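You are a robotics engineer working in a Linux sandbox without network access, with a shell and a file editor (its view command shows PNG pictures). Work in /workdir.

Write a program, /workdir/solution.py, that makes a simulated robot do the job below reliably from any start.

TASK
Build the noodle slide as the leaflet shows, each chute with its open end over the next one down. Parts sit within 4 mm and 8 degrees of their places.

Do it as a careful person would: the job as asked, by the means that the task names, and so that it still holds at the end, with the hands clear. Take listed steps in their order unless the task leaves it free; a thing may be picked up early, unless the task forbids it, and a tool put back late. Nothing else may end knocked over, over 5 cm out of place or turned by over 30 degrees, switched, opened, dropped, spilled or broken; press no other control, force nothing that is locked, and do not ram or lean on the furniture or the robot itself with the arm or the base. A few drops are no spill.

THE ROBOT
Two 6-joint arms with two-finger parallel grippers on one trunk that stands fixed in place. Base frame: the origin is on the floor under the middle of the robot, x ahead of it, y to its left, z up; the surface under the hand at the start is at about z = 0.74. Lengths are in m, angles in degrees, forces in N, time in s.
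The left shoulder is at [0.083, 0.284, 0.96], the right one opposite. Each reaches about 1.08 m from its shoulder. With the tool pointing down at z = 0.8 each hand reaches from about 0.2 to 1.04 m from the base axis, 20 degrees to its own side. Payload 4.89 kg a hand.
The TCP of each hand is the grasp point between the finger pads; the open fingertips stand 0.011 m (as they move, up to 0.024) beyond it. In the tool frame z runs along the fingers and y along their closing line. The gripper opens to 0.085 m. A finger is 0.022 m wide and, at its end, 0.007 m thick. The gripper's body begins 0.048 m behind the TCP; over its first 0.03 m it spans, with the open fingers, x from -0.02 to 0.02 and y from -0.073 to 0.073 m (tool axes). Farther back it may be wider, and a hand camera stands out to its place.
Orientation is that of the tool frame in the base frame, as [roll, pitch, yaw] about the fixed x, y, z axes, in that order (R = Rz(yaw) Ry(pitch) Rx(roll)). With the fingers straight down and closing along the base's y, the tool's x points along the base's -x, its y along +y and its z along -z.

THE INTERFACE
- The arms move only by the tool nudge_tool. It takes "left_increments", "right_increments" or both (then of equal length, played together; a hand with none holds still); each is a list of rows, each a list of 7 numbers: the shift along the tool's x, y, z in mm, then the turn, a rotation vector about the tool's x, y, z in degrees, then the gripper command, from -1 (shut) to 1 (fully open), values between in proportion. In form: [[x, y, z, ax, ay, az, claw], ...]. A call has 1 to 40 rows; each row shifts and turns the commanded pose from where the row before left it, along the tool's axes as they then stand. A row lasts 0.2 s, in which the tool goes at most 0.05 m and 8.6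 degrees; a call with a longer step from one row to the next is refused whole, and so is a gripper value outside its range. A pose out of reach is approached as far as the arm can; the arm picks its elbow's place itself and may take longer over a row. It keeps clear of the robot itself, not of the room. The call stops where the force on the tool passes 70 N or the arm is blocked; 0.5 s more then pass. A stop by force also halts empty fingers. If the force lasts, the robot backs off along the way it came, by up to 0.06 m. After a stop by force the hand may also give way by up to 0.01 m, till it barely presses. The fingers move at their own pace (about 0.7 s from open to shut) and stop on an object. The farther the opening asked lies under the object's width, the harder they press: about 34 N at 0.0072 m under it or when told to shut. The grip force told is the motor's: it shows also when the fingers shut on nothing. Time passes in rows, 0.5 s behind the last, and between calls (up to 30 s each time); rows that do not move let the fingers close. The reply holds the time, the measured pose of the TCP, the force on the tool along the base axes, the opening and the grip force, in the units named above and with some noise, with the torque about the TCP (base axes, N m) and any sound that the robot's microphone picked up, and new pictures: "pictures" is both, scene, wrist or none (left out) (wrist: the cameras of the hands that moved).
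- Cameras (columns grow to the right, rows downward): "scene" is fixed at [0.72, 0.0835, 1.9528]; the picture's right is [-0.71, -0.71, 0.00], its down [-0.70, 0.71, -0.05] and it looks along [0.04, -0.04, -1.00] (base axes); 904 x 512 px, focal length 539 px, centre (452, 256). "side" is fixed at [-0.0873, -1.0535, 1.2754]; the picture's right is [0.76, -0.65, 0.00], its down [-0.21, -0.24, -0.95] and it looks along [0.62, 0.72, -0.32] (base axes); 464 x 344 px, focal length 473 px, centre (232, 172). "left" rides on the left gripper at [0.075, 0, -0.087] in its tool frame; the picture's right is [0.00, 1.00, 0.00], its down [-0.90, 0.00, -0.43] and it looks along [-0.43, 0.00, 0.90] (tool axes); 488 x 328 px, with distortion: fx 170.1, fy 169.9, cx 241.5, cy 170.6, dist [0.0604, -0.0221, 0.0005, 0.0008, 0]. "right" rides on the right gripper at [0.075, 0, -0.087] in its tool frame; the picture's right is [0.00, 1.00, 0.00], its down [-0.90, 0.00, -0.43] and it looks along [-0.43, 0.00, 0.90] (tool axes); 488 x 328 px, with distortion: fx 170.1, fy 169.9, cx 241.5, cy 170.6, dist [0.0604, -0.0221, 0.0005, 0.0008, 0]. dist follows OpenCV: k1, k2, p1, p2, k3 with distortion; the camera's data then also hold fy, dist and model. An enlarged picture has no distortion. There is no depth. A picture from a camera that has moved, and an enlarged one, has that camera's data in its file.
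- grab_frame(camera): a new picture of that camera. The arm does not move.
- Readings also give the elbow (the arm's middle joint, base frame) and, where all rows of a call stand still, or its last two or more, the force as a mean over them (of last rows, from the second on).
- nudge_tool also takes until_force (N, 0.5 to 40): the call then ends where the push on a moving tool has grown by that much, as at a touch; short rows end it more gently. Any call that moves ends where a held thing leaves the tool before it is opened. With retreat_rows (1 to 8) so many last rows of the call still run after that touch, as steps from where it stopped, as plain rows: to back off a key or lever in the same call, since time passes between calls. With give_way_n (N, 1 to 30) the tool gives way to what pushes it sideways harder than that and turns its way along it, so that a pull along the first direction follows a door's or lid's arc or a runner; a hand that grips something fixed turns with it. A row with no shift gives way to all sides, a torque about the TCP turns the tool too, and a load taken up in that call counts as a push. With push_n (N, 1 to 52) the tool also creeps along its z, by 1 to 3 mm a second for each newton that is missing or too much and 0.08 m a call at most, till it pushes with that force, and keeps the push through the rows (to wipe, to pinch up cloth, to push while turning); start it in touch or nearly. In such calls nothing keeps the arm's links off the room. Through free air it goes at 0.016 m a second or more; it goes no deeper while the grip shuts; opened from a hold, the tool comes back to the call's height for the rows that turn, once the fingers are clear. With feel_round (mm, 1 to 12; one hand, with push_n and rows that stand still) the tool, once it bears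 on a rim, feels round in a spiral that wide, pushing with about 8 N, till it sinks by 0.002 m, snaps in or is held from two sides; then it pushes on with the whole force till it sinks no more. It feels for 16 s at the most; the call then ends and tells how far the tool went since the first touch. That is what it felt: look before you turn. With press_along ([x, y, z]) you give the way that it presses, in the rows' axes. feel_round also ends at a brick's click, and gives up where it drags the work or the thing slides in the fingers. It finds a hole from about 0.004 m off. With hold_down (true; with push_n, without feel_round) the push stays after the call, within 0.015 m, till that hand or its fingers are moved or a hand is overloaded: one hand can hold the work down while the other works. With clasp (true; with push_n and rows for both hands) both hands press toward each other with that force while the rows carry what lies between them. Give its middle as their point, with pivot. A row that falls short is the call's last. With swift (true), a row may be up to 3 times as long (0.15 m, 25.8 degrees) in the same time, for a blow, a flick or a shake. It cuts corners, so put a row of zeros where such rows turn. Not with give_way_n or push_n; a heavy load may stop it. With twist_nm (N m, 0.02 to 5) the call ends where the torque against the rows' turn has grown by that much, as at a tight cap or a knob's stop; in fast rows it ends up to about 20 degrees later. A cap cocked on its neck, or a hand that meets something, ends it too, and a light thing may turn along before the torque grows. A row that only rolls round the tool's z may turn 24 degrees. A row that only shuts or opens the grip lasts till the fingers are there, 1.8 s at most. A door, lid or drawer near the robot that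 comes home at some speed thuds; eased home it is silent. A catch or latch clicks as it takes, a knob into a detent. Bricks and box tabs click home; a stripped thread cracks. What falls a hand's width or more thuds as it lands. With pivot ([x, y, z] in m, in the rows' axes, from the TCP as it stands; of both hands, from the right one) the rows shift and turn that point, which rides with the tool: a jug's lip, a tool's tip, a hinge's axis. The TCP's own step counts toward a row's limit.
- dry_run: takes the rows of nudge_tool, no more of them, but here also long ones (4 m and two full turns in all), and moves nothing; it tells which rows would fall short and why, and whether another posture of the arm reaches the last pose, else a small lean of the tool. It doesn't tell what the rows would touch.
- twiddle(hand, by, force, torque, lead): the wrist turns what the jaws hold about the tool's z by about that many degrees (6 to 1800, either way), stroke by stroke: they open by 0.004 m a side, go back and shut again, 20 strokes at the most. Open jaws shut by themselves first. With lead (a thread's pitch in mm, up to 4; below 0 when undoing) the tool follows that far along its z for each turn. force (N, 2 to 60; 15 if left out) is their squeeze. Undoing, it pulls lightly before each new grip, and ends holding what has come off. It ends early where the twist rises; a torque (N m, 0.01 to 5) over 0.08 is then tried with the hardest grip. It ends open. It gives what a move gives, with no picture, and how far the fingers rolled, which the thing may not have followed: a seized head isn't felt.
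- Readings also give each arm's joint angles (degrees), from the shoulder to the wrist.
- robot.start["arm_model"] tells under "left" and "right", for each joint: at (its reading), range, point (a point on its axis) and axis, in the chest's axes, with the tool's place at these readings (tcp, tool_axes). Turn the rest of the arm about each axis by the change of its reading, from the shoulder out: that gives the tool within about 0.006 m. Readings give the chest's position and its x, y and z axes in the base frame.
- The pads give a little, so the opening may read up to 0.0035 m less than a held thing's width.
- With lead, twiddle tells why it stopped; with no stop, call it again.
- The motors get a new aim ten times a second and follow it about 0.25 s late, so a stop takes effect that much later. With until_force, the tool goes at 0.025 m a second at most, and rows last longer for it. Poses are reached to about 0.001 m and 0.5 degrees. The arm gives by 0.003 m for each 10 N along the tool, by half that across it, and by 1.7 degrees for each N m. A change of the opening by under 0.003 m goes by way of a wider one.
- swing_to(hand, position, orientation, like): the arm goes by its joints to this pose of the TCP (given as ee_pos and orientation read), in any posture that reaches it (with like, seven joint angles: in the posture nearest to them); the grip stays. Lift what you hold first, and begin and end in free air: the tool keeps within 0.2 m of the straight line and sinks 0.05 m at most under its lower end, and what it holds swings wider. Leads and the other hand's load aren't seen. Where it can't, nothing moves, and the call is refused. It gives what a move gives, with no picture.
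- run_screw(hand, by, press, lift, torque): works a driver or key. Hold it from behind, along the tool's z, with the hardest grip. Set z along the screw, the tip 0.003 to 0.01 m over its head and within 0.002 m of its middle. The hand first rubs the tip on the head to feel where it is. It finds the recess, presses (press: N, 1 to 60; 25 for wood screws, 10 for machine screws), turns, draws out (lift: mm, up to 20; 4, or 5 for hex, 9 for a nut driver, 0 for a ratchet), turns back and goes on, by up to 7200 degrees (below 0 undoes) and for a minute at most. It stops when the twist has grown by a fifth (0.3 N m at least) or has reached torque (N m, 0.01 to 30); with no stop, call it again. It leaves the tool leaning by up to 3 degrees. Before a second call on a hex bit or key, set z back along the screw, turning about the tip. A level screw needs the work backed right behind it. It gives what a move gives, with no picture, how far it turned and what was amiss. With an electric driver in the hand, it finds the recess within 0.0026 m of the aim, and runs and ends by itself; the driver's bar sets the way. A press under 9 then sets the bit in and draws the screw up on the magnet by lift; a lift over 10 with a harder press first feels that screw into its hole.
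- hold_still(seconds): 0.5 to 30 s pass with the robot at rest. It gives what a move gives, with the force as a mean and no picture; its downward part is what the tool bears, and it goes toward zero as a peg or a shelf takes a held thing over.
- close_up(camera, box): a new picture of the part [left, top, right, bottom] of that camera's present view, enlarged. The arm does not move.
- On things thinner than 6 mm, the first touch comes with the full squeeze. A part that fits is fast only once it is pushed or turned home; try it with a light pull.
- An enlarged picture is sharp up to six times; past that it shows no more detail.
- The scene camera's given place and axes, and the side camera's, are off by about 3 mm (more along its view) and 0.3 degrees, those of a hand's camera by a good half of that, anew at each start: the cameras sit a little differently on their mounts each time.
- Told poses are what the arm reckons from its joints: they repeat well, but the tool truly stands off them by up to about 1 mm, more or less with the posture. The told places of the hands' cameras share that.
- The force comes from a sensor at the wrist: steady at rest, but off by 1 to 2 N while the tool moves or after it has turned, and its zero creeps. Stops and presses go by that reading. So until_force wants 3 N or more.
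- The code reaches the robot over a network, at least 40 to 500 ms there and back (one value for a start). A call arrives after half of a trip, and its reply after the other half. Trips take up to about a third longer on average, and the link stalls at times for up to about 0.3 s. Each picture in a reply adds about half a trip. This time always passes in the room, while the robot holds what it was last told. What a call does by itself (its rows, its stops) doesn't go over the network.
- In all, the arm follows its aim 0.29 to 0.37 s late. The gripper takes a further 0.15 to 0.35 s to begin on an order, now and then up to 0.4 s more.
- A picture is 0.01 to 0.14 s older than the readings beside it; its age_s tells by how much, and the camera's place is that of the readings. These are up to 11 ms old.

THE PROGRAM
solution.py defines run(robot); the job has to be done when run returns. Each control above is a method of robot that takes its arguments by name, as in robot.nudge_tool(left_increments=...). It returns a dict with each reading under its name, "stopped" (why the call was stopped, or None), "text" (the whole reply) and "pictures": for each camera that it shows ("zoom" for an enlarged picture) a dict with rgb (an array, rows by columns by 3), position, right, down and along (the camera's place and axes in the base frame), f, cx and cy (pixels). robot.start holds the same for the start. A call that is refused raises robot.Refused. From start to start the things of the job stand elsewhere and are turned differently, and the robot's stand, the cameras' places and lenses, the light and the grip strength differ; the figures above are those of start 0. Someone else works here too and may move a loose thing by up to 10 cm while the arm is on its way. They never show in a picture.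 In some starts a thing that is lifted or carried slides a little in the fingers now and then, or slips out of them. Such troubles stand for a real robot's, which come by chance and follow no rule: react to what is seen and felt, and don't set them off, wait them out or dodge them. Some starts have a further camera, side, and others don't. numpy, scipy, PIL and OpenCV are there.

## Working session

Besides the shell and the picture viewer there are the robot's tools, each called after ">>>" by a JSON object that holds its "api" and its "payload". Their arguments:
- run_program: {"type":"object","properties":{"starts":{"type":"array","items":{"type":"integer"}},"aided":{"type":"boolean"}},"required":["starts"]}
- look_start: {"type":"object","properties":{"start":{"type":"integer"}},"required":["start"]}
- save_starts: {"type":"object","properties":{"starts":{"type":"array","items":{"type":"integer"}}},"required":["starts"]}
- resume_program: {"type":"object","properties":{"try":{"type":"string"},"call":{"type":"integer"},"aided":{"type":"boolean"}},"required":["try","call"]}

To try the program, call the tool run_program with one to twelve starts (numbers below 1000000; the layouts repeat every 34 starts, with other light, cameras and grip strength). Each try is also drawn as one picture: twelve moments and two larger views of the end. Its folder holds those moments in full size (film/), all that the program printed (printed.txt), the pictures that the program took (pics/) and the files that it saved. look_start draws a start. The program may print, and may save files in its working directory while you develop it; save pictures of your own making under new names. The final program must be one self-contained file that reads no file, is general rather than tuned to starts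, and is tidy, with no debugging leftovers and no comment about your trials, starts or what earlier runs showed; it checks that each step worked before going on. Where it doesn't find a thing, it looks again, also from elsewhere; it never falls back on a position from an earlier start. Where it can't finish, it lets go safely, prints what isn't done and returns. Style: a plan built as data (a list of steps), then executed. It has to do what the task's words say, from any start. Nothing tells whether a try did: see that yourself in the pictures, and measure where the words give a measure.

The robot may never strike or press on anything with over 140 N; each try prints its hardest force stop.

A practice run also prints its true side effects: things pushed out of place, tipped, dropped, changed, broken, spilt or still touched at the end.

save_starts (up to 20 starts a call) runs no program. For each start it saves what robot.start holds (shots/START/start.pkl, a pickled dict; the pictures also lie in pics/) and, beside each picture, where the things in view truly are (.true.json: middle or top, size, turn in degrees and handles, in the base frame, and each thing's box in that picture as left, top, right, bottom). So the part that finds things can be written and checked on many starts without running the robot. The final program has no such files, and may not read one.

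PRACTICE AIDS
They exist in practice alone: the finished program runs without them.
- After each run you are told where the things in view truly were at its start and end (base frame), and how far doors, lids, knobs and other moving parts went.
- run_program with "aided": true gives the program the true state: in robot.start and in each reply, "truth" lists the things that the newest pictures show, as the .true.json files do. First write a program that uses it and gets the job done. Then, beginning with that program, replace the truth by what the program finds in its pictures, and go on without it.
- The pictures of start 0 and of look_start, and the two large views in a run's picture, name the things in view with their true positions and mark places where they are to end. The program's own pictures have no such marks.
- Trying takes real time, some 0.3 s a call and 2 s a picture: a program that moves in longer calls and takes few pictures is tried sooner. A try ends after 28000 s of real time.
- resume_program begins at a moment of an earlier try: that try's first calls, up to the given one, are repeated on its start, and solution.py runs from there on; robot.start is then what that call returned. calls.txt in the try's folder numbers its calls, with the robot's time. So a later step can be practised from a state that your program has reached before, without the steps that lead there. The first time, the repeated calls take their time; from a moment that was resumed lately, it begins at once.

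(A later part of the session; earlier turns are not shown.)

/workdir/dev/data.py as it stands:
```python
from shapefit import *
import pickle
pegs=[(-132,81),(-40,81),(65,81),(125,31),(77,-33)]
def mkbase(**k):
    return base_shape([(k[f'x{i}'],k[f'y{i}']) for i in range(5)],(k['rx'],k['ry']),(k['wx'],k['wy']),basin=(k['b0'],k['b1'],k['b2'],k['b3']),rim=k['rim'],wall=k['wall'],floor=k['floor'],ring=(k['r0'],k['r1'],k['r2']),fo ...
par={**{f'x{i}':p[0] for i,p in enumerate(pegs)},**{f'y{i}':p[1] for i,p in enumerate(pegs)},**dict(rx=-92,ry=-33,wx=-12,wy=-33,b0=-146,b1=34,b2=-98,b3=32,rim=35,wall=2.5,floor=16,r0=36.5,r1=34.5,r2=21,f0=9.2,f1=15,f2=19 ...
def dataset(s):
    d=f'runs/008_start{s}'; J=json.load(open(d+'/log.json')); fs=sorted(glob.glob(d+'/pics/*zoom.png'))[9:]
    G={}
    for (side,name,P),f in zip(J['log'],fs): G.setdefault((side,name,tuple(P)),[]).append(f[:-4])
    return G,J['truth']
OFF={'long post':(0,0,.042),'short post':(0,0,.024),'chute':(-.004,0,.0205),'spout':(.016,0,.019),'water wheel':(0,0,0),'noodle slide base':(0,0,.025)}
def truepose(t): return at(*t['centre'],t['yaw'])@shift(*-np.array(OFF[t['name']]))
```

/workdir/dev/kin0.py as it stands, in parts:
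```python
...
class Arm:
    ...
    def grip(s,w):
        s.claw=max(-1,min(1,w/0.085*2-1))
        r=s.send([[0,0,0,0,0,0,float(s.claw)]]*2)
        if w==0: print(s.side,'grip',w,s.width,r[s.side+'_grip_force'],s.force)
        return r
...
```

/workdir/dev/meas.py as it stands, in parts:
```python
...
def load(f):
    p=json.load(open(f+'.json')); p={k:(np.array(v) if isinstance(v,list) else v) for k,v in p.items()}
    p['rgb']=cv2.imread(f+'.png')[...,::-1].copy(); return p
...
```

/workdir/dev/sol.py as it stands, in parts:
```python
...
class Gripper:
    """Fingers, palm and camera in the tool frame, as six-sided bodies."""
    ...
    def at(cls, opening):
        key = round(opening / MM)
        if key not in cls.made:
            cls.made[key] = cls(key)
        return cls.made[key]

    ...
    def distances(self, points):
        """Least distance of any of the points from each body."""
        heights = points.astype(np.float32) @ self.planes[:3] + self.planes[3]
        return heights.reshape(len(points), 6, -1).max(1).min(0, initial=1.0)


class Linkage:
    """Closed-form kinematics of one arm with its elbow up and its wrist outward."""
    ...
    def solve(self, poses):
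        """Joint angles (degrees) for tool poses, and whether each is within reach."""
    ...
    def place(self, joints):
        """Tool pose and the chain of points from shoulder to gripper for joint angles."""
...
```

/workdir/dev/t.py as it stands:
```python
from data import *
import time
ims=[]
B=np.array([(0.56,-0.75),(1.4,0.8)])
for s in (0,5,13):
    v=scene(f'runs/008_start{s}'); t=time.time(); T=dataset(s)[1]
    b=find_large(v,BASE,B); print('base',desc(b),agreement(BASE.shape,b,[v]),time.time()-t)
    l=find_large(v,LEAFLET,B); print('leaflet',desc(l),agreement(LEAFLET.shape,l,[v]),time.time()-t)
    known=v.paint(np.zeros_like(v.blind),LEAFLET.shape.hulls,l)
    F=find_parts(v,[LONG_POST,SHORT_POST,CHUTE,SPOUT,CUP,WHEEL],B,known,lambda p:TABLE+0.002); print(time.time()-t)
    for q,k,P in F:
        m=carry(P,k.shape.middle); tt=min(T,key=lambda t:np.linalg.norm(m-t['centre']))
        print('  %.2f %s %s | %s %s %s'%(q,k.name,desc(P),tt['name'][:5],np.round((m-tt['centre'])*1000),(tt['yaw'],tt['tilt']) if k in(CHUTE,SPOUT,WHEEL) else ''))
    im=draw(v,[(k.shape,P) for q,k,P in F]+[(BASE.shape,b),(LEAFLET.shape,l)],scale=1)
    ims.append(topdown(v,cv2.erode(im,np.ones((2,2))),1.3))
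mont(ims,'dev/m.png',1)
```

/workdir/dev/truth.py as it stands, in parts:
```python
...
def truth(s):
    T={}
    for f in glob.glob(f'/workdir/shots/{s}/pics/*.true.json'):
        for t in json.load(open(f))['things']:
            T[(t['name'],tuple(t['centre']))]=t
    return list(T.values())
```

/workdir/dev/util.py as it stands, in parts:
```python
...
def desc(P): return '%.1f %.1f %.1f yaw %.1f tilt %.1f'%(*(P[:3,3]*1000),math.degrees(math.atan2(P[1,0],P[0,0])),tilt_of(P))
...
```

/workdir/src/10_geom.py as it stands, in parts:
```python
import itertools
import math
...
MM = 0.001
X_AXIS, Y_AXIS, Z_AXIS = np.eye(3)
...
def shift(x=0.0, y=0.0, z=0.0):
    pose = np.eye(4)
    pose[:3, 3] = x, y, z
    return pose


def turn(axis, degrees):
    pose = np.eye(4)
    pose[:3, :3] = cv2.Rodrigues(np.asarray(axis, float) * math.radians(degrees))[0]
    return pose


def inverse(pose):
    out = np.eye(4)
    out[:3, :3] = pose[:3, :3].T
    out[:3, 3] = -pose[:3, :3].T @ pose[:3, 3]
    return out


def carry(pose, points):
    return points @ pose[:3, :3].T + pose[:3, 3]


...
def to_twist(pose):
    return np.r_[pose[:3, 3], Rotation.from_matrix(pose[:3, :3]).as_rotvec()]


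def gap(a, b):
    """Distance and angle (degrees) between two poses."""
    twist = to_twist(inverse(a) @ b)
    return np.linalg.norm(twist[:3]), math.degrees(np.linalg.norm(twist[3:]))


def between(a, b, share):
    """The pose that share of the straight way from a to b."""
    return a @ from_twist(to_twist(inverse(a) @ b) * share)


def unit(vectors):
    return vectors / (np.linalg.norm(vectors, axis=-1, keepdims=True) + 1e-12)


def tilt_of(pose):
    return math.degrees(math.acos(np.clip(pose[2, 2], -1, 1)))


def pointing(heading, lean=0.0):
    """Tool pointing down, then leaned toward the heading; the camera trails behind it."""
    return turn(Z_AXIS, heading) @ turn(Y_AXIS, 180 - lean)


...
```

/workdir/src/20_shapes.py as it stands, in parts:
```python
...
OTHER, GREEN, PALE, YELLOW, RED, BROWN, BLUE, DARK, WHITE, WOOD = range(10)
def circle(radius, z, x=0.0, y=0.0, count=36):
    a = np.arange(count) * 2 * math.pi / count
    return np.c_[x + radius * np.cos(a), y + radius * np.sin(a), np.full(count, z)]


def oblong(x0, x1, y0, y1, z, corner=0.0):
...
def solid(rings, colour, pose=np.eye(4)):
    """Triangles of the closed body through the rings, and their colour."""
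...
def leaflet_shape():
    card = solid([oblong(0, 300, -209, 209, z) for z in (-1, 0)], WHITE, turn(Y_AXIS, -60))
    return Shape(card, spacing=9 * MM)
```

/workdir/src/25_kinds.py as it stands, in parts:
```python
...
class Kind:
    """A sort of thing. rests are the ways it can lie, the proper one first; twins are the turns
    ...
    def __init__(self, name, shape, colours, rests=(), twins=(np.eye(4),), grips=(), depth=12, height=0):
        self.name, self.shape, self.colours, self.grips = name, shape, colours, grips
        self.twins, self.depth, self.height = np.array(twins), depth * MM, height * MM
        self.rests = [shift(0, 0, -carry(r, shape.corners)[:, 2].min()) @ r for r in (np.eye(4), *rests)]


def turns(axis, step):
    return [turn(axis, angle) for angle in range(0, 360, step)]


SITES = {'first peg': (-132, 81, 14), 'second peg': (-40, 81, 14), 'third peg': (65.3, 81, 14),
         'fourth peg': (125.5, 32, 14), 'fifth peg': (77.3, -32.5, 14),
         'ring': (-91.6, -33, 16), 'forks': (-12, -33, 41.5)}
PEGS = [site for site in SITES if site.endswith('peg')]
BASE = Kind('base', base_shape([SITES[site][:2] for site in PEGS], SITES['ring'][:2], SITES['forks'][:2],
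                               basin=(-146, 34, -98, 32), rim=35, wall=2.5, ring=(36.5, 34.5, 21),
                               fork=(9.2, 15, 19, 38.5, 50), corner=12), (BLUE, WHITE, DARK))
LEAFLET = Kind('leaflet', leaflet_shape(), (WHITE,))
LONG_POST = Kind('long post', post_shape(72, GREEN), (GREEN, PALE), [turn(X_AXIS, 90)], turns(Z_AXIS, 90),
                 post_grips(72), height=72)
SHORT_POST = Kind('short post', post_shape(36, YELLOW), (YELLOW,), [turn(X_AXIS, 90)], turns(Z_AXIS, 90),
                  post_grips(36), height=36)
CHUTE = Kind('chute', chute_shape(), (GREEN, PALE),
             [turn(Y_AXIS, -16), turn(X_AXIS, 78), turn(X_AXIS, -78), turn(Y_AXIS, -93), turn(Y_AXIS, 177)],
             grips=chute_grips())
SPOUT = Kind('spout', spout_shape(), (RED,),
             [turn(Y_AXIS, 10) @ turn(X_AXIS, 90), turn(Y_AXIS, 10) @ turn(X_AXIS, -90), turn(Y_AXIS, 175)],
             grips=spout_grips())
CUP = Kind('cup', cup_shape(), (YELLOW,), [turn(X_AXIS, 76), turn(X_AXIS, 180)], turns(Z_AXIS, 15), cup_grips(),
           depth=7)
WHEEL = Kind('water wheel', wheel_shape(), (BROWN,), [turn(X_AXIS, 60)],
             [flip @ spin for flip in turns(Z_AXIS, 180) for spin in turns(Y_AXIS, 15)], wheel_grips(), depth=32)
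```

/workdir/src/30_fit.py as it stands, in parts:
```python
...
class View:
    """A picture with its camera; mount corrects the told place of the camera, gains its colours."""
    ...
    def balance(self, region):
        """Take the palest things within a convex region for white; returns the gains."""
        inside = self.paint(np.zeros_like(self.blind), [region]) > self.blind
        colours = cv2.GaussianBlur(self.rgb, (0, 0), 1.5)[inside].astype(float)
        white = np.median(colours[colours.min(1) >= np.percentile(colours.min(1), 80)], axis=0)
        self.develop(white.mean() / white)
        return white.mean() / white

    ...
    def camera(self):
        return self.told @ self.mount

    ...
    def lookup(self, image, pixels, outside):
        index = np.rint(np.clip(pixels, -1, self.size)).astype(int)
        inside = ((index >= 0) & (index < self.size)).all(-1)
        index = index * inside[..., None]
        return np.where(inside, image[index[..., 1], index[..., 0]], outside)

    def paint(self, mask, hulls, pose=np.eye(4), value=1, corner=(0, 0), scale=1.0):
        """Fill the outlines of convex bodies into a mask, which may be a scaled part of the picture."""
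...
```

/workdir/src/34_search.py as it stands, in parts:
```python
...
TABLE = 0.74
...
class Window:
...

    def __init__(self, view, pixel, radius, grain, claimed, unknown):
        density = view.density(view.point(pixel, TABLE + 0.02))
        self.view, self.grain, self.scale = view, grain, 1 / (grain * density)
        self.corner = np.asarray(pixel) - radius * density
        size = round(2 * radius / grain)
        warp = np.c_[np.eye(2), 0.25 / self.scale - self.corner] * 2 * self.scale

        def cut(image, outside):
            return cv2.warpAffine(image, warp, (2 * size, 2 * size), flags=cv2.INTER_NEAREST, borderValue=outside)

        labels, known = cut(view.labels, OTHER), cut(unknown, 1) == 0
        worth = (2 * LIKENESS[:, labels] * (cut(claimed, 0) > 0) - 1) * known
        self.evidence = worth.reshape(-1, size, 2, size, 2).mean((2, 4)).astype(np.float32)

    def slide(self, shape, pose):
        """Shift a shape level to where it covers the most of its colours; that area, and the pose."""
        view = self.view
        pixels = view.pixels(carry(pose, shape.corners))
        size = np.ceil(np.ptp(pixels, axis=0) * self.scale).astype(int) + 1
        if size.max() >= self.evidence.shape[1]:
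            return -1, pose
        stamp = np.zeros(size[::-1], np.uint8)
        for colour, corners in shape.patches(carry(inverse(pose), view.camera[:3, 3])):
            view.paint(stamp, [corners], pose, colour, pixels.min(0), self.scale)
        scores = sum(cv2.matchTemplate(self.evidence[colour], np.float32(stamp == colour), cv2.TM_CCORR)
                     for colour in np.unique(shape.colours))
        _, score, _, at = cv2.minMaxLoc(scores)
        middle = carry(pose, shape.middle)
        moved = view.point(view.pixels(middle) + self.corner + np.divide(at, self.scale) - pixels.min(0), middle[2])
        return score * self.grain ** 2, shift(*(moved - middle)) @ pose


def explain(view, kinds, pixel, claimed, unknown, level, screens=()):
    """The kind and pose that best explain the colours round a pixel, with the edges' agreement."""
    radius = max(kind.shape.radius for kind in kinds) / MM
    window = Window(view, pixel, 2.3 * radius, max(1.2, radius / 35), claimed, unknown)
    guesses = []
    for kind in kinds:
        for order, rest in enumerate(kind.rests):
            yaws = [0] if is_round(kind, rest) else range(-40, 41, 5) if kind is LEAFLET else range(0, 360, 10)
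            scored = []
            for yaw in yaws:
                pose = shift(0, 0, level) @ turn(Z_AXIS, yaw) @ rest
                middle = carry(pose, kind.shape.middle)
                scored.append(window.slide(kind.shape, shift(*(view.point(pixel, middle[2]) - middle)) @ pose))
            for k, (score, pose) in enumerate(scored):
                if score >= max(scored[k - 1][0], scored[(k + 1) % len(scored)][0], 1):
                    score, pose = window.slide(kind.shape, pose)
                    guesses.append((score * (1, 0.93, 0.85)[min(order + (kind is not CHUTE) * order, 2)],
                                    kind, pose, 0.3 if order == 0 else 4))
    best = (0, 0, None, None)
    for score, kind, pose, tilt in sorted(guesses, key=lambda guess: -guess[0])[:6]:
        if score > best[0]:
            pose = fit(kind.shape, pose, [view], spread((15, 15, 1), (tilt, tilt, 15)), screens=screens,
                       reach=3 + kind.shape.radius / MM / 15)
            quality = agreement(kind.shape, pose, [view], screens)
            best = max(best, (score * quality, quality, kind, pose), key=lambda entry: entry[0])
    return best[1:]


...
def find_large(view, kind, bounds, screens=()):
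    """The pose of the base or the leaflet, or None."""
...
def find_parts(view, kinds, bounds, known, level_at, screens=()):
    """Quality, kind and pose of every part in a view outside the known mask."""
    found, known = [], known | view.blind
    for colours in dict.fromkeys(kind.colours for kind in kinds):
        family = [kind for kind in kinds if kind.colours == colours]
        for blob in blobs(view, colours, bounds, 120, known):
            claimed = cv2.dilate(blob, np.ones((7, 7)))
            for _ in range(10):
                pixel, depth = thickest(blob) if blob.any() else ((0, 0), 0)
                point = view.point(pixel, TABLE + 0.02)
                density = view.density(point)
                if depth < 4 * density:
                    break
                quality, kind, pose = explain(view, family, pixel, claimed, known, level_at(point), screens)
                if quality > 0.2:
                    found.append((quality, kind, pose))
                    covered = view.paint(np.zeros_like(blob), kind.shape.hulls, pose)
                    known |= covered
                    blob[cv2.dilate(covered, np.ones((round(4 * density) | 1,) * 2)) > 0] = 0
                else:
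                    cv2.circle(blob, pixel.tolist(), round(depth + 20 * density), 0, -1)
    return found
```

```bash
cd /workdir && python3 - <<'EOF'
s=open('src/34_search.py').read()
s=s.replace('''        self.evidence = worth.reshape(-1, size, 2, size, 2).mean((2, 4)).astype(np.float32)
''','''        worth[OTHER] = -0.7 * np.isin(labels, colours) * (cut(claimed, 0) > 0) * known
        self.evidence = worth.reshape(-1, size, 2, size, 2).mean((2, 4)).astype(np.float32)
''').replace("def __init__(self, view, pixel, radius, grain, claimed, unknown):","def __init__(self, view, pixel, radius, grain, colours, claimed, unknown):")
s=s.replace('''        """Shift a shape level to where it covers the most of its colours; that area, and the pose."""
        view = self.view
        pixels = view.pixels(carry(pose, shape.corners))
        size = np.ceil(np.ptp(pixels, axis=0) * self.scale).astype(int) + 1
''','''        """Shift a shape level to where it covers the most of its colours and has the least of them
        round it; that area, and the pose."""
        view = self.view
        pixels = view.pixels(carry(pose, shape.corners))
        corner = pixels.min(0) - 3 / self.scale
        size = np.ceil(np.ptp(pixels, axis=0) * self.scale).astype(int) + 7
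''').replace("pose, colour, pixels.min(0), self.scale)","pose, colour, corner, self.scale)").replace('''        scores = sum(cv2.matchTemplate(self.evidence[colour], np.float32(stamp == colour), cv2.TM_CCORR)
                     for colour in np.unique(shape.colours))
''','''        near = cv2.dilate(stamp, np.ones((5, 5))) > 0
        scores = sum(cv2.matchTemplate(self.evidence[colour], np.float32(near & (stamp == colour)), cv2.TM_CCORR)
                     for colour in np.unique(stamp))
''').replace("np.divide(at, self.scale) - pixels.min(0)","np.divide(at, self.scale) - corner").replace("max(1.2, radius / 35), claimed","max(1.2, radius / 35), kinds[0].colours, claimed")
s=s.replace('''                    guesses.append((score * (1, 0.93, 0.85)[min(order + (kind is not CHUTE) * order, 2)],
                                    kind, pose, 0.3 if order == 0 else 4))
''','''                    odds = 1 if order == 0 else 0.88 if tilt_of(rest) < 30 else 0.75
                    guesses.append((score * odds, kind, pose, 0.2 if order == 0 else 4))
''').replace("if quality > 0.2:\n                    found","if quality > 0.27:\n                    found")
open('src/34_search.py','w').write(s)
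s=open('src/20_shapes.py').read()
s=s.replace("card = solid([oblong(0, 300, -209, 209, z) for z in (-1, 0)], WHITE, turn(Y_AXIS, -60))","card = solid([oblong(0, 297, -210, 210, z) for z in (-1, 0)], WHITE, shift(0, 0, 6) @ turn(Y_AXIS, -60))")
open('src/20_shapes.py','w').write(s)
s=open('src/25_kinds.py').read()
s=s.replace('''        self.name, self.shape, self.colours, self.grips = name, shape, colours, grips
''','''        self.name, self.shape, self.colours, self.grips = name, shape, colours, grips
        self.grip_poses = np.array([grip.pose for grip in grips])
''').replace('''        self.rests = [shift(0, 0, -carry(r, shape.corners)[:, 2].min()) @ r for r in (np.eye(4), *rests)]''','''        self.rests = [shift(0, 0, -carry(r, shape.corners)[:, 2].min()) @ r for r in (np.eye(4), *rests)]''')
s=s.replace("LEAFLET = Kind('leaflet', leaflet_shape(), (WHITE,))","LEAFLET = Kind('leaflet', leaflet_shape(), (WHITE,))\nLEAFLET.rests = [np.eye(4)]")
open('src/25_kinds.py','w').write(s)
EOF
python3 dev/t.py | grep -E "chute|spout|leaf|base|^[0-9]|0\.[23]. "
cat > src/40_arm.py <<'EOF'


# ---------------------------------------------------------------- moving and looking with an arm

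FULL_OPENING = 0.085


class Setback(Exception):
    """Something did not go as planned; the job looks round and tries again."""


class Thing:
    """A thing in the room; it may ride on the base or in a hand."""

    def __init__(self, kind, pose):
        self.kind, self.shape, self.local, self.carrier = kind, kind.shape, pose, None

    @property
    def pose(self):
        return self.local if self.carrier is None else self.carrier.pose @ self.local

    @pose.setter
    def pose(self, pose):
        self.local = pose if self.carrier is None else inverse(self.carrier.pose) @ pose

    @property
    def middle(self):
        return carry(self.pose, self.shape.middle)

    @property
    def corners(self):
        return carry(self.pose, self.shape.corners)

    def ride_on(self, carrier):
        pose, self.carrier = self.pose, carrier
        self.pose = pose


class Arm:
    """One arm with its gripper and camera."""

    def __init__(self, robot, side):
        self.robot, self.side = robot, side
        self.linkage = Linkage(robot.start, side)
        self.opening, self.load, self.grip = FULL_OPENING, None, None
        self.read(robot.start)
        self.lens = robot.start['pictures'][side]
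        self.eye = inverse(self.pose) @ View(self.lens).told
        self.mount, self.gains, self.calibrated = np.eye(4), np.ones(3), False
        self.rest = shift(0.4, 0.45 * self.linkage.sign, 1.0) @ pointing(0)

    def read(self, reply):
        self.pose = shift(*reply[self.side + '_ee_pos'])
        self.pose[:3, :3] = Rotation.from_euler('xyz', reply[self.side + '_orientation'], degrees=True).as_matrix()
        self.width = reply[self.side + '_grip_width']

    def send(self, twists, **options):
        """Play rows of motion; tells whether a touch ended them."""
        claw = min(2 * self.opening / FULL_OPENING - 1, 1)
        rows = [[*map(float, twist[:3] / MM), *map(float, np.degrees(twist[3:])), float(claw)] for twist in twists]
        for first in range(0, len(rows), 40):
            reply = self.robot.nudge_tool(**{self.side + '_increments': rows[first:first + 40]}, **options)
            self.read(reply)
            if self.load and self.width < max(self.grip.width - 12 * MM, 0.5 * MM):
                raise Setback(f'the {self.load.kind.name} is not in the fingers')
            if reply['stopped'] and 'until_force' not in options:
                raise Setback(f'the {self.side} arm was stopped: {reply["stopped"]}')
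            if reply['stopped']:
                return True
        return False

    def follow(self, poses, stride=30 * MM, pause=1, **options):
        """Go straight from pose to pose, and stay for some rows at the last."""
        twists, here = [], self.pose
        for pose in poses:
            distance, angle = gap(here, pose)
            count = max(1, math.ceil(distance / stride), math.ceil(angle / 7.5))
            steps = [between(here, pose, k / count) for k in range(count + 1)]
            twists += [to_twist(inverse(a) @ b) for a, b in zip(steps, steps[1:])]
            here = pose
        return self.send(twists + [np.zeros(6)] * pause, **options)

    def set_opening(self, opening):
        self.opening = opening
        self.send([np.zeros(6)] * 2)

    def look(self, points=None, past_load=False):
        """A picture just wide enough for the points, blind where the hand is in the way."""
        size = np.array(self.lens['rgb'].shape[1::-1], float)
        middle, span = size / 2, size
        if points is not None:
            local = carry(inverse(self.pose @ self.eye), points)
            flat = np.clip(local[:, :2] / np.maximum(local[:, 2:], 0.01), -1.5, 1.5)
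            pixels = flat * self.lens['f'] + (self.lens['cx'], self.lens['cy'])
            span = size * np.clip(((np.ptp(pixels, axis=0) * 1.1 + 24) / size).max(), 1 / 5, 1)
            middle = np.clip((pixels.min(0) + pixels.max(0)) / 2, span / 2, size - span / 2)
        reply = self.robot.close_up(camera=self.side, box=np.r_[middle - span / 2, middle + span / 2].round().tolist())
        view = View(reply['pictures']['zoom'], self.mount, self.gains)
        self.pose = view.told @ inverse(self.eye)
        view.paint(view.blind, Gripper.at(self.width).hulls[:-1], self.pose)
        if past_load and self.load:
            view.paint(view.blind, self.load.shape.hulls, self.load.pose)
        view.blind = cv2.dilate(view.blind, np.ones((3, 3)), iterations=round(view.f / 60))
        return view
EOF
cat > src/50_plan.py <<'EOF'


# ---------------------------------------------------------------- keeping clear, and choosing grips

LOW = TABLE + 17 * MM  # above the rims and pegs of the trays
BACKED_OFF = shift(0, 0, -75 * MM)


class Obstacles:
    """The surfaces of things, to measure how clear of them an arm stays."""

    def __init__(self, things):
        points = np.concatenate([carry(t.pose, t.shape.cloud) for t in things] + [np.full((1, 3), 9.0)])
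        self.points = points[points[:, 2] > TABLE + 8 * MM].astype(np.float32)
        self.tree = cKDTree(self.points)

    def clearance(self, arm, joints, opening, load=None, floor=LOW):
        """The least gap, up to 30 mm, of the arm, its gripper and the load (a thing in the tool's frame)."""
        pose, chain = arm.linkage.place(joints)
        gripper = Gripper.at(opening)
        local = carry(inverse(pose).astype(np.float32), self.points)
        near = (np.abs(local[:, 0] - 0.02) < 0.11) & (np.abs(local[:, 1]) < 0.105) & (np.abs(local[:, 2] + 0.05) < 0.105)
        balls = np.linspace(chain[2:-1], chain[3:], 5).reshape(-1, 3)
        gaps = [30 * MM, gripper.distances(local[near]).min(), carry(pose, gripper.corners)[:, 2].min() - floor,
                self.tree.query(balls, distance_upper_bound=0.1)[0].min() - 0.058, balls[:, 2].min() - 0.058 - LOW]
        if load is not None:
            points = carry(pose @ load.local, load.shape.cloud[::3])
            gaps += [self.tree.query(points, distance_upper_bound=0.03)[0].min(), points[:, 2].min() - LOW]
        return min(gaps)

    def allow(self, arm, pose, opening, margin, load=None, floor=LOW):
        joints, reached = arm.linkage.solve(pose)
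        return reached and self.clearance(arm, joints, opening, load, floor) >= margin


def sweep(arm, stops, stride, degrees):
    """Joint angles in small steps from stop to stop."""
    path = []
    for a, b in zip(stops, stops[1:]):
        poses = [arm.linkage.place(joints)[0] for joints in np.linspace(a, b, 5)]
        distance, angle = np.max([gap(p, q) for p, q in zip(poses, poses[1:])], axis=0)
        path += list(np.linspace(a, b, 1 + math.ceil(4.4 * max(distance / stride, angle / degrees, 0.01)))[1:])
    return path


def raised(arm, pose, height, inward):
    """Joint angles above a pose, drawn toward the shoulder at least as far as the reach demands."""
    toward = unit((arm.linkage.root - pose[:3, 3]) * (1, 1, 0))
    poses = np.array([shift(*(toward * d + Z_AXIS * max(height - pose[2, 3], 0))) @ pose
                      for d in inward + np.arange(0, 0.2, 0.01)])
    joints, reached = arm.linkage.solve(poses)
    return joints[reached.argmax()]


def route(arm, obstacles, goal):
    """The stops, as joint angles, of the lowest clear way to a pose, or None."""
    ends = (arm.pose, goal)
    first, last = (arm.linkage.solve(pose)[0] for pose in ends)
    opening = arm.width if arm.load else max(arm.opening, arm.width)
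    slack = [obstacles.clearance(arm, joints, opening, arm.load) - 2 * MM for joints in (first, last)]

    def clear(joints):
        pose = arm.linkage.place(joints)[0]
        margin = min(18 * MM, *(s + 0.12 * gap(pose, end)[0] for s, end in zip(slack, ends)))
        return obstacles.clearance(arm, joints, opening, arm.load) >= margin

    for inward, height in itertools.product((0, 0.06, 0.15), np.arange(0.75, 1.16, 0.03)):
        if height > min(pose[2, 3] for pose in ends) or height < 0.76:
            stops = [first, *(raised(arm, pose, height, inward) for pose in ends), last]
            path = sweep(arm, stops, 12 * MM, 5)
            if all(clear(joints) for k in range(4) for joints in path[k::4]):
                return stops
    return None


def awkwardness(arm, tools, rise):
    """A cost for each tool pose; infinite unless it, and the poses above and behind it, are in reach."""
    joints, reached = arm.linkage.solve(tools)
    for other in (shift(0, 0, rise) @ tools, tools @ BACKED_OFF):
        near, also = arm.linkage.solve(other)
        reached &= also & (np.abs(near - joints).max(-1) < 60)
        joints[..., 2] = np.minimum(joints[..., 2], near[..., 2])
    slant = np.degrees(np.arccos(np.clip(-tools[..., 2, 2], -1, 1)))
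    cost = (slant / 35) ** 2 + (np.maximum(35 - joints[..., 2], 0) / 12) ** 2
    cost += (np.maximum(np.abs(joints[..., 5]) - 130, 0) / 35) ** 2
    return np.where(reached & (slant < 70), cost, np.inf)


def suits(kind, grip):
    """Whether the gripper has room round the part itself in this grip."""
    if grip.fits is None:
        points = carry(inverse(grip.pose), kind.shape.cloud)
        shut = Gripper.at(grip.width).distances(points)
        grip.fits = (Gripper.at(grip.opening).distances(points).min() > 2.5 * MM
                     and shut[:2].min() > -2.5 * MM and shut[4:].min() > 3 * MM)
    return grip.fits


def has_room(arm, obstacles, kind, pose, grip):
    """Whether an open hand can come to a part at this pose, shut on it and leave again."""
    tool = pose @ grip.pose
    lowest = carry(pose, kind.shape.corners)[:, 2].min()
    floor = min(lowest + (10 * MM if tilt_of(pose) < 25 and lowest > TABLE - 3 * MM else 0), LOW - 2 * MM)
    return (carry(tool, Gripper.at(grip.width).corners)[:, 2].min() > max(floor, TABLE) + 3 * MM
            and suits(kind, grip)
            and all(obstacles.allow(arm, tool @ shift(0, 0, -back * MM), grip.opening, margin * MM, floor=TABLE - 2 * MM)
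                    for back, margin in ((0, 3), (25, 4), (50, 5), (75, 7))))


class Chooser:
    """Finds the easiest way to take one of some parts and bring it to one of some poses."""

    def __init__(self, arms, obstacles_without, banned):
        self.arms, self.banned = arms, banned
        self.obstacles_without = functools.cache(obstacles_without)
        self.checked = {}

    def room(self, arm, part, pose, index):
        key = (arm, part, pose.tobytes(), index)
        if key not in self.checked:
            self.checked[key] = has_room(arm, self.obstacles_without(part), part.kind, pose, part.kind.grips[index])
        return self.checked[key]

    def taking_costs(self, arm, part):
        tools = part.pose @ part.kind.grip_poses
        costs = awkwardness(arm, tools, part.kind.depth + 15 * MM) + [grip.cost for grip in part.kind.grips]
        costs += np.abs(arm.linkage.solve(tools @ BACKED_OFF)[0] - arm.linkage.solve(arm.pose)[0]).max(1) / 250
        for pose in self.banned:
            costs += 6 * ((np.abs(tools - pose)[:, :3] * (1, 1, 1, 12)).max((1, 2)) < 0.3)
        return costs

    def direct(self, parts, goals, limit=14):
        """Cost, arm, part and grip that take a part to a goal in one go, or None."""
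        rows, pairs = [], list(itertools.product(self.arms, parts))
        for k, (arm, part) in enumerate(pairs):
            costs = self.taking_costs(arm, part) + awkwardness(arm, goals[:, None] @ part.kind.grip_poses,
                                                               part.kind.depth + 15 * MM)
            rows += [(costs[goal, index], k, goal, index) for goal, index in np.argwhere(costs < limit)]
        for cost, k, goal, index in sorted(rows):
            arm, part = pairs[k]
            if self.room(arm, part, part.pose, index) and self.room(arm, part, goals[goal], index):
                return Carry(arm, part, part.kind.grips[index], None)
        return None

    def best(self, part, poses, costs_of, count):
        """The cheapest few grips with room at any of the poses, for each arm."""
        found = []
        for arm in self.arms:
            costs = costs_of(arm)
            order = (np.unravel_index(k, costs.shape) for k in np.argsort(costs, axis=None)[:1500])
            usable = ((costs[k, index], arm, index) for k, index in order
                      if np.isfinite(costs[k, index]) and self.room(arm, part, poses[k], index))
            found += itertools.islice(usable, count)
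        return found

    def relayed(self, part, goals, spots):
        """A carry to a free spot, from where the part can go on to a goal or at least lies more upright."""
        kind, rise = part.kind, part.kind.depth + 15 * MM
        takes = self.best(part, [part.pose], lambda arm: self.taking_costs(arm, part)[None], 40)
        gives = self.best(part, goals, lambda arm: awkwardness(arm, goals[:, None] @ kind.grip_poses, rise)
                          + [grip.cost for grip in kind.grips], 25)
        for rest in sorted(kind.rests, key=tilt_of) if takes and gives and len(spots) else ():
            if tilt_of(rest) > 1 and not 45 < tilt_of(rest) < tilt_of(part.pose) - 30:
                continue
            centred = shift(*-carry(rest, kind.shape.middle)[:2]) @ rest
            stages = np.array([shift(*spot) @ spin @ centred for spot in spots for spin in turns(Z_AXIS, 15)])
            legs = [takes, gives] if tilt_of(rest) < 1 else [takes]
            costs = [np.array([cost + awkwardness(arm, stages @ kind.grip_poses[index], rise)
                               for cost, arm, index in leg]) for leg in legs]
            totals = sum(c.min(0) for c in costs) + np.linalg.norm(stages[:, :3, 3] - goals[0, :3, 3], axis=1) * 2
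            for k in np.argsort(totals)[:150]:
                if not np.isfinite(totals[k]) or not self.fits_at(part, stages[k]):
                    continue
                picks = [next((leg[i] for i in np.argsort(c[:, k])[:12]
                               if np.isfinite(c[i, k]) and self.room(leg[i][1], part, stages[k], leg[i][2])), None)
                         for leg, c in zip(legs, costs)]
                if all(picks):
                    return Carry(picks[0][1], part, kind.grips[picks[0][2]], stages[k])
        return None

    def fits_at(self, part, pose):
        points = carry(pose, part.shape.cloud[::3])
        return self.obstacles_without(part).tree.query(points, distance_upper_bound=0.03)[0].min() > 15 * MM


Carry = collections.namedtuple('Carry', 'arm part grip stage')
EOF
sed -i 's/^import itertools/import collections\nimport functools\nimport itertools/' src/10_geom.py
cat > dev/plan_test.py <<'EOF'
from data import *
import time,pickle,types
KN={'long post':LONG_POST,'short post':SHORT_POST,'chute':CHUTE,'spout':SPOUT,'water wheel':WHEEL,'noodle slide base':BASE}
STEPS=[(WHEEL,'forks',0),(CUP,'ring',0)]+[(LONG_POST,p,0) for p in PEGS[:4]]+[(SHORT_POST,PEGS[4],0),(LONG_POST,PEGS[0],0),(SHORT_POST,PEGS[0],0),(LONG_POST,PEGS[1],0),(SHORT_POST,PEGS[2],0),(CHUTE,PEGS[4],180),(CHUTE,PEGS[3],-90),(CHUTE,PEGS[2],0),(CHUTE,PEGS[1],0),(SPOUT,PEGS[0],0)]
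B=np.array([(0.56,-0.75),(1.4,0.8)])
def world(s):
    st=pickle.load(open(f'shots/{s}/start.pkl','rb')); robot=types.SimpleNamespace(start=st)
    v=View(st['pictures']['scene']); v.balance(REGION)
    things=[]
    for t in truth(s):
        k=KN[t['name']]; P=at(*t['centre'],t['yaw'])@turn(Y_AXIS,-t['tilt'] if k is CHUTE else 0)@shift(*-k.shape.middle); things.append(Thing(k,P))
    l=find_large(v,LEAFLET,B); things.append(Thing(LEAFLET,l))
    F=find_parts(v,[CUP],B,v.paint(np.zeros_like(v.blind),LEAFLET.shape.hulls,l),lambda p:TABLE+.002)
    if F: things.append(Thing(CUP,max(F,key=lambda f:f[0])[2]))
    return robot,things,v
if __name__=='__main__':
  for s in map(int,sys.argv[1:]):
    robot,things,v=world(s); arms=[Arm(robot,x) for x in ('left','right')]
    base=[t for t in things if t.kind is BASE][0]; loose=[t for t in things if t.kind.grips]; h={k:0 for k in SITES}; out=[]; t0=time.time()
    spots=[(x,y,TABLE) for x in np.arange(.63,1,.03) for y in np.arange(-.5,.5,.03) if (v.lookup(v.labels,v.pixels(circle(22,740,x*1000,y*1000)*MM),0)==WOOD).all()]
    for kind,site,yaw in STEPS:
        goals=base.pose@shift(*np.array(SITES[site])*MM)@shift(0,0,h[site])@turn(Z_AXIS,yaw)@kind.twins; h[site]+=kind.height
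        parts=[p for p in loose if p.kind is kind]; txt=kind.name[:2]+':'
        if not parts: out.append(txt+'none'); continue
        for it in range(3):
            for a in arms: a.pose=a.rest
            C=Chooser(arms,lambda p:Obstacles([t for t in things if t is not p]),[])
            c=C.direct(parts,goals)
            if c is None:
                for p in parts:
                    c=C.relayed(p,goals,spots)
                    if c: break
            if c is None: txt+='FAIL'; break
            T=c.part.pose@c.grip.pose; txt+='%s%d/w%d/c%.0f'%(c.arm.side[0],180-tilt_of(T),c.grip.width*1000,c.grip.cost)
            if c.stage is None: break
            c.part.pose=c.stage; txt+='>RELAY>'; parts=[c.part]
        p=c.part if c else parts[0]; p.pose=goals[0]; loose.remove(p); out.append(txt)
    print(s,'%.0fs'%(time.time()-t0),' '.join(out),flush=True)
EOF
timeout 570 python3 dev/plan_test.py 0 1 2 3 4 5 6 7 8 9 10 11 12 13 14 15 16 17 18 19
```

```text
base 876.7 -61.4 734.8 yaw -89.5 tilt 0.1 0.6258369232044405 0.15309786796569824
leaflet 1019.4 -38.5 741.6 yaw 1.1 tilt 1.0 0.7709147032401623 0.36574482917785645
4.330661296844482
  0.86 chute 773.3 -318.9 741.1 yaw -90.2 tilt 0.3 | chute [-3.  1. -4.] (-90.0, 0)
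  0.84 chute 852.3 -319.0 741.2 yaw -90.2 tilt 0.3 | chute [-3.  1. -4.] (-90.0, 0)
  0.58 chute 669.6 -458.8 742.0 yaw 167.0 tilt 0.1 | chute [-3.  1. -3.] (167.0, 0)
  0.70 chute 931.5 -319.3 741.0 yaw -90.1 tilt 0.3 | chute [-3.  1. -4.] (-90.0, 0)
  0.63 spout 668.7 -64.6 741.9 yaw 94.1 tilt 0.0 | spout [-2.  2.  2.] (94.0, 0)
base 849.1 44.1 741.2 yaw -88.4 tilt 0.4 0.5331059654261477 0.14523053169250488
leaflet 1003.7 39.9 749.2 yaw 2.0 tilt 1.3 0.6982498149999118 0.32424283027648926
6.108582019805908
  0.55 chute 988.5 -297.9 745.3 yaw -90.7 tilt 15.2 | chute [-2. 31.  2.] (-91.0, 16)
  0.67 chute 1020.7 -226.7 745.6 yaw 176.9 tilt 14.2 | chute [-1. -7.  2.] (176.0, 16)
  0.71 chute 991.2 -337.8 745.9 yaw -91.6 tilt 16.9 | chute [ 1. -8.  2.] (-91.0, 16)
  0.67 chute 696.7 -229.3 742.5 yaw -90.0 tilt 0.1 | chute [-0. -9. -2.] (-90.0, 0)
  0.70 chute 776.7 -229.8 741.9 yaw -90.0 tilt 0.1 | chute [  1. -10.  -3.] (-90.0, 0)
  0.69 spout 802.7 -358.8 742.0 yaw -98.9 tilt 0.1 | spout [  1. -12.  -2.] (-99.0, 0)
base 807.7 41.2 737.5 yaw 179.3 tilt 0.5 0.5339080421664754 0.14673972129821777
leaflet 1035.8 32.0 744.5 yaw -11.7 tilt 1.4 0.6794356441783392 0.3251221179962158
9.333857774734497
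  0.80 chute 713.8 -435.2 742.3 yaw 24.1 tilt 0.1 | chute [-13.  -2.   1.] (24.0, 0)
  0.49 chute 768.4 -224.9 741.9 yaw -90.5 tilt 0.0 | chute [-8. -5. -3.] (-90.0, 0)
  0.67 chute 844.2 -224.9 741.2 yaw -90.3 tilt 0.3 | chute [-11.  -5.  -4.] (-90.0, 0)
  0.77 chute 999.6 -335.4 741.5 yaw -100.0 tilt 0.3 | chute [-13.  -4.   1.] (-100.0, 0)
  0.66 spout 783.9 -319.9 741.7 yaw -96.3 tilt 0.0 | spout [-12.  -4.  -2.] (-96.0, 0)Traceback (most recent call last):
  File "/workdir/dev/plan_test.py", line 28, in <module>
    c=C.direct(parts,goals)
  File "/workdir/dev/sol.py", line 1037, in direct
    if self.room(arm, part, part.pose, index) and self.room(arm, part, goals[goal], index):
                                                  ~~~~~~~~~^^^^^^^^^^^^^^^^^^^^^^^^^^^^^^^
  File "/workdir/dev/sol.py", line 1017, in room
    self.checked[key] = has_room(arm, self.obstacles_without(part), part.kind, pose, part.kind.grips[index])
                        ~~~~~~~~^^^^^^^^^^^^^^^^^^^^^^^^^^^^^^^^^^^^^^^^^^^^^^^^^^^^^^^^^^^^^^^^^^^^^^^^^^^^
  File "/workdir/dev/sol.py", line 1002, in has_room
    and all(obstacles.allow(arm, tool @ shift(0, 0, -back * MM), grip.opening, margin * MM, floor=TABLE - 2 * MM)
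        ~~~^^^^^^^^^^^^^^^^^^^^^^^^^^^^^^^^^^^^^^^^^^^^^^^^^^^^^^^^^^^^^^^^^^^^^^^^^^^^^^^^^^^^^^^^^^^^^^^^^^^^^^
            for back, margin in ((0, 3), (25, 4), (50, 5), (75, 7))))
            ^^^^^^^^^^^^^^^^^^^^^^^^^^^^^^^^^^^^^^^^^^^^^^^^^^^^^^^^
  File "/workdir/dev/sol.py", line 1002, in <genexpr>
    and all(obstacles.allow(arm, tool @ shift(0, 0, -back * MM), grip.opening, margin * MM, floor=TABLE - 2 * MM)
            ~~~~~~~~~~~~~~~^^^^^^^^^^^^^^^^^^^^^^^^^^^^^^^^^^^^^^^^^^^^^^^^^^^^^^^^^^^^^^^^^^^^^^^^^^^^^^^^^^^^^^
  File "/workdir/dev/sol.py", line 929, in allow
    return reached and self.clearance(arm, joints, opening, load, floor) >= margin
                       ~~~~~~~~~~~~~~^^^^^^^^^^^^^^^^^^^^^^^^^^^^^^^^^^^
  File "/workdir/dev/sol.py", line 920, in clearance
    gaps = [30 * MM, gripper.distances(local[near]).min(), carry(pose, gripper.corners)[:, 2].min() - floor,
                     ~~~~~~~~~~~~~~~~~^^^^^^^^^^^^^
  File "/workdir/dev/sol.py", line 268, in distances
    return heights.reshape(len(points), 6, -1).max(1).min(0, initial=1.0)
           ~~~~~~~~~~~~~~~^^^^^^^^^^^^^^^^^^^^
ValueError: cannot reshape array of size 0 into shape (0,6,newaxis)
```

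```bash
cd /workdir && sed -i 's/return heights.reshape(len(points), 6, -1).max(1).min(0, initial=1.0)/return heights.reshape(-1, 6, len(self.hulls)).max(1).min(0, initial=1.0)/' src/22_robot.py && export OMP_NUM_THREADS=1 OPENBLAS_NUM_THREADS=1 && (timeout 560 python3 dev/plan_test.py 0 1 2 3 4 5 6 7 8 9 > /tmp/a.txt 2>&1 & sleep 2; timeout 560 python3 dev/plan_test.py 10 11 12 13 14 15 16 17 18 19 > /tmp/b.txt 2>&1; wait; cat /tmp/a.txt /tmp/b.txt | sed 's#/w26/c[01]##g; s#/w40##g')
```

```text
0 2s wa:r15/w44/c0 cu:l16/w6/c0 lo:l45 lo:r45 lo:r45 lo:r45 sh:r15 lo:l45 sh:l45 lo:l60 sh:l30>RELAY>r45 ch:r16/c0 ch:r30/c0 ch:r38/w7/c5 ch:FAIL sp:r0/w30/c0>RELAY>l59/w30/c1
1 3s wa:FAIL cu:l16/w6/c0>RELAY>r16/w6/c0 lo:r0 lo:r15 lo:l15 lo:l15 sh:r45 lo:r45 sh:r45 lo:l30 sh:l30 ch:r28/w7/c5 ch:r30/c0 ch:r15/c0>RELAY>l30/c0 ch:r14/c2>RELAY>r30/c0 sp:r30/w30/c0>RELAY>r15/w30/c0
2 2s wa:FAIL cu:l16/w6/c0 lo:l30 lo:l30 lo:r45 lo:l45 sh:l30 lo:l30 sh:l30 lo:l45 sh:l59 ch:r30/c0 ch:r30/c0 ch:r8/c0>RELAY>l38/w7/c5 ch:r28/w7/c4>RELAY>l38/w7/c4 sp:r15/w30/c0>RELAY>l45/w30/c0
3 2s wa:FAIL cu:l7/w6/c0 lo:l30 lo:l30 lo:l45 lo:l30 sh:l15 lo:l30 sh:l30 lo:FAIL sh:l45 ch:r21/c3 ch:r50/w7/c4 ch:r38/w7/c4 ch:FAIL sp:r0/w30/c0>RELAY>l45/w30/c0
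4 2s wa:r15/w44/c0 cu:l7/w6/c0 lo:l30 lo:l45 lo:r30 lo:r45 sh:r15 lo:l30 sh:l45 lo:l60>RELAY>r45 sh:l0>RELAY>r30 ch:r15/c0 ch:r15/c0 ch:r28/w7/c4 ch:FAIL sp:r0/w30/c0>RELAY>l45/w30/c0
5 1s wa:FAIL cu:l16/w6/c0 lo:l30 lo:l30 lo:l45 lo:l45 sh:r15 lo:l30 sh:l30 lo:l45 sh:l45 ch:r16/c0 ch:r30/c0 ch:r26/w7/c5 ch:r35/w7/c5>RELAY>l38/w7/c4 sp:r0/w30/c0>RELAY>l45/w30/c0
6 1s wa:r15/w44/c0 cu:l16/w6/c0 lo:l45 lo:r45 lo:r45 lo:r30 sh:l45 lo:l45 sh:l45 lo:l60 sh:l15>RELAY>r45 ch:r16/c0 ch:r30/c0 ch:r38/w7/c4 ch:FAIL sp:r0/w30/c0>RELAY>l59/w30/c1
7 1s wa:r15/w44/c0 cu:l7/w6/c0 lo:l30 lo:l30 lo:r30 lo:l45 sh:r15 lo:l30 sh:l30 lo:FAIL sh:l45 ch:r8/c0 ch:r16/c0 ch:r28/w7/c4 ch:r50/w7/c5 sp:r0/w30/c0>RELAY>l45/w30/c0
8 1s wa:r15/w44/c0 cu:l16/w6/c0 lo:l45 lo:r45 lo:r30 lo:r45 sh:r15 lo:l45 sh:l45 lo:r45 sh:r30 ch:r8/c0 ch:r15/c0 ch:r28/w7/c4 ch:FAIL sp:r0/w30/c0>RELAY>l59/w30/c1
Traceback (most recent call last):
  File "/workdir/dev/plan_test.py", line 18, in <module>
    robot,things,v=world(s); arms=[Arm(robot,x) for x in ('left','right')]
                   ~~~~~^^^
  File "/workdir/dev/plan_test.py", line 13, in world
    F=find_parts(v,[CUP],B,v.paint(np.zeros_like(v.blind),LEAFLET.shape.hulls,l),lambda p:TABLE+.002)
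                           ~~~~~~~^^^^^^^^^^^^^^^^^^^^^^^^^^^^^^^^^^^^^^^^^^^^^^
  File "/workdir/dev/sol.py", line 525, in paint
    placing = inverse(self.camera) @ pose
              ~~~~~~~~~~~~~~~~~~~~~^~~~~~
ValueError: matmul: Input operand 1 does not have enough dimensions (has 0, gufunc core with signature (n?,k),(k,m?)->(n?,m?) requires 1)
10 2s wa:r15/w44/c0 cu:FAIL lo:r45 lo:r30 lo:r30 lo:r45 sh:r0 lo:l45 sh:r45 lo:l60 sh:r45 ch:r0/c0 ch:r15/c0 ch:r0/c0>RELAY>r25/w7/c4 ch:r30/c1>RELAY>r28/w7/c4 sp:r0/w30/c0>RELAY>l59/w30/c1
11 1s wa:r15/w44/c0 cu:l7/w6/c0 lo:l30 lo:l45 lo:r45 lo:r45 sh:r15 lo:l30 sh:l30 lo:l60>RELAY>l45 sh:l45 ch:r16/c0 ch:r30/c0 ch:r38/w7/c4 ch:r0/c0>RELAY>l38/w7/c4 sp:l45/w30/c0
12 2s wa:r15/w44/c0 cu:l7/w6/c0 lo:l45 lo:r45 lo:r45 lo:r60 sh:l30 lo:l45 sh:l45 lo:l60>RELAY>r45 sh:l15>RELAY>r30 ch:r8/c0 ch:r30/c0 ch:r28/w7/c5 ch:FAIL sp:r0/w30/c0>RELAY>l59/w30/c1
13 2s wa:FAIL cu:l30/w6/c0 lo:r45 lo:r30 lo:l15 lo:l0 sh:l0 lo:l60 sh:l59 lo:l30 sh:l30 ch:r15/c0 ch:r0/c0 ch:r16/c0 ch:r38/w7/c5>RELAY>r30/c0 sp:r45/w30/c0
14 1s wa:r14/w48/c0 cu:l7/w6/c0 lo:l30 lo:l30 lo:r45 lo:l45 sh:r15 lo:l30 sh:l30 lo:l45 sh:l45 ch:r16/c0 ch:r30/c0 ch:r38/w7/c5 ch:r33/c2>RELAY>l38/w7/c4 sp:FAIL
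Traceback (most recent call last):
  File "/workdir/dev/plan_test.py", line 18, in <module>
    robot,things,v=world(s); arms=[Arm(robot,x) for x in ('left','right')]
                   ~~~~~^^^
  File "/workdir/dev/plan_test.py", line 13, in world
    F=find_parts(v,[CUP],B,v.paint(np.zeros_like(v.blind),LEAFLET.shape.hulls,l),lambda p:TABLE+.002)
                           ~~~~~~~^^^^^^^^^^^^^^^^^^^^^^^^^^^^^^^^^^^^^^^^^^^^^^
  File "/workdir/dev/sol.py", line 525, in paint
    placing = inverse(self.camera) @ pose
              ~~~~~~~~~~~~~~~~~~~~~^~~~~~
ValueError: matmul: Input operand 1 does not have enough dimensions (has 0, gufunc core with signature (n?,k),(k,m?)->(n?,m?) requires 1)
```

```bash
cd /workdir && python3 - <<'EOF'
s=open('dev/plan_test.py').read()
s=s.replace("    l=find_large(v,LEAFLET,B); things","    l=find_large(v,LEAFLET,B)\n    if l is None: print('no leaflet'); l=at(1.03,[t for t in things if t.kind is BASE][0].pose[1,3],TABLE)\n    things")
s=s.replace("if c is None: txt+='FAIL'; break","""if c is None:
                txt+='FAIL'
                if os.environ.get('WHY'): why(C,parts[0],goals,things)
                break""")
s=s.replace("if __name__","""def why(C,part,goals,things):
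    k=part.kind; O=Obstacles([t for t in things if t is not part]); print(k.name,desc(part.pose),'->',desc(goals[0]))
    for label,poses in (('take',[part.pose]),('give',goals[:4])):
      for arm in C.arms:
        R=collections.Counter(); n=0
        for P in poses:
            c=awkwardness(arm,P@k.grip_poses,k.depth+.015)
            for i in np.nonzero(np.isfinite(c))[0]:
                g=k.grips[i]; T=P@g.pose
                if not suits(k,g): R['self']+=1; continue
                if has_room(arm,O,k,P,g): R['OK']+=1; continue
                q=arm.linkage.solve(T)[0]; G=Gripper.at(g.opening); d=G.distances(carry(inverse(T),O.points))
                if d.min()<.003: R['body%d'%(d.argmin()//2)]+=1
                elif carry(T,G.corners)[:,2].min()<LOW+.001: R['floor']+=1
                elif O.clearance(arm,q,g.opening,floor=TABLE)<.003: R['link']+=1
                else: R['back']+=1
        print('   ',label,arm.side,dict(R))
if __name__""")
open('dev/plan_test.py','w').write(s)
EOF
WHY=1 python3 dev/plan_test.py 0 1 3 7 10 14 | grep -v "wa:"
```

```text
chute 934.0 -320.0 744.9 yaw -90.0 tilt 0.0 -> 959.3 -20.6 898.0 yaw -89.0 tilt 0.0
    take left {}
    take right {'OK': 42, 'self': 7, 'floor': 2, 'body5': 8}
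    give left {'self': 1}
    give right {}
water wheel 905.0 -490.0 769.0 yaw -90.0 tilt 0.0 -> 905.9 -91.1 781.5 yaw 95.0 tilt 0.0
    take left {}
    take right {'OK': 2, 'back': 2, 'floor': 19, 'body3': 18, 'body4': 2, 'body2': 2}
    give left {'body1': 16, 'body3': 40, 'body2': 8}
    give right {'OK': 20, 'body1': 12, 'body3': 48, 'body0': 32}
water wheel 905.0 -340.0 769.0 yaw -90.0 tilt 0.0 -> 803.2 80.6 781.5 yaw -91.0 tilt 0.0
    take left {}
    take right {'OK': 1, 'back': 1, 'floor': 25, 'body4': 4, 'body3': 6}
    give left {'OK': 72, 'body1': 52, 'body3': 44, 'body5': 12, 'body0': 32}
    give right {'OK': 28, 'body1': 64, 'body3': 44, 'body5': 12, 'body2': 4, 'body0': 8}
long post 993.0 192.0 740.0 yaw 134.0 tilt 0.0 -> 917.7 106.6 826.0 yaw -91.0 tilt 0.0
    take left {'body3': 9, 'self': 9, 'body4': 19, 'body5': 1}
    take right {}
    give left {'body4': 24, 'self': 80, 'body3': 72, 'back': 8, 'OK': 88}
    give right {'OK': 48}
chute 1072.8 -258.0 740.9 yaw -93.0 tilt 0.0 -> 917.7 106.6 898.0 yaw -91.0 tilt 0.0
    take left {}
    take right {}
    give left {'OK': 14, 'self': 9}
    give right {}
long post 978.0 121.0 740.0 yaw -99.0 tilt 0.0 -> 909.6 44.8 826.0 yaw -88.0 tilt 0.0
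    take left {'body3': 8, 'body4': 21, 'self': 7}
    take right {}
    give left {'body4': 24, 'self': 64, 'body3': 64, 'OK': 64}
    give right {'OK': 108, 'self': 28}
cup 1043.6 149.1 742.1 yaw -5.5 tilt 0.1 -> 801.0 -59.4 756.0 yaw -90.0 tilt 0.0
    take left {'self': 13}
    take right {}
    give left {'self': 256, 'OK': 224, 'body1': 8}
    give right {'self': 320, 'body1': 56, 'OK': 344}
spout 1045.6 -349.2 740.0 yaw -122.0 tilt 0.0 -> 938.6 187.1 934.0 yaw -92.0 tilt 0.0
    take left {}
    take right {'self': 8}
    give left {'OK': 12}
    give right {}
```

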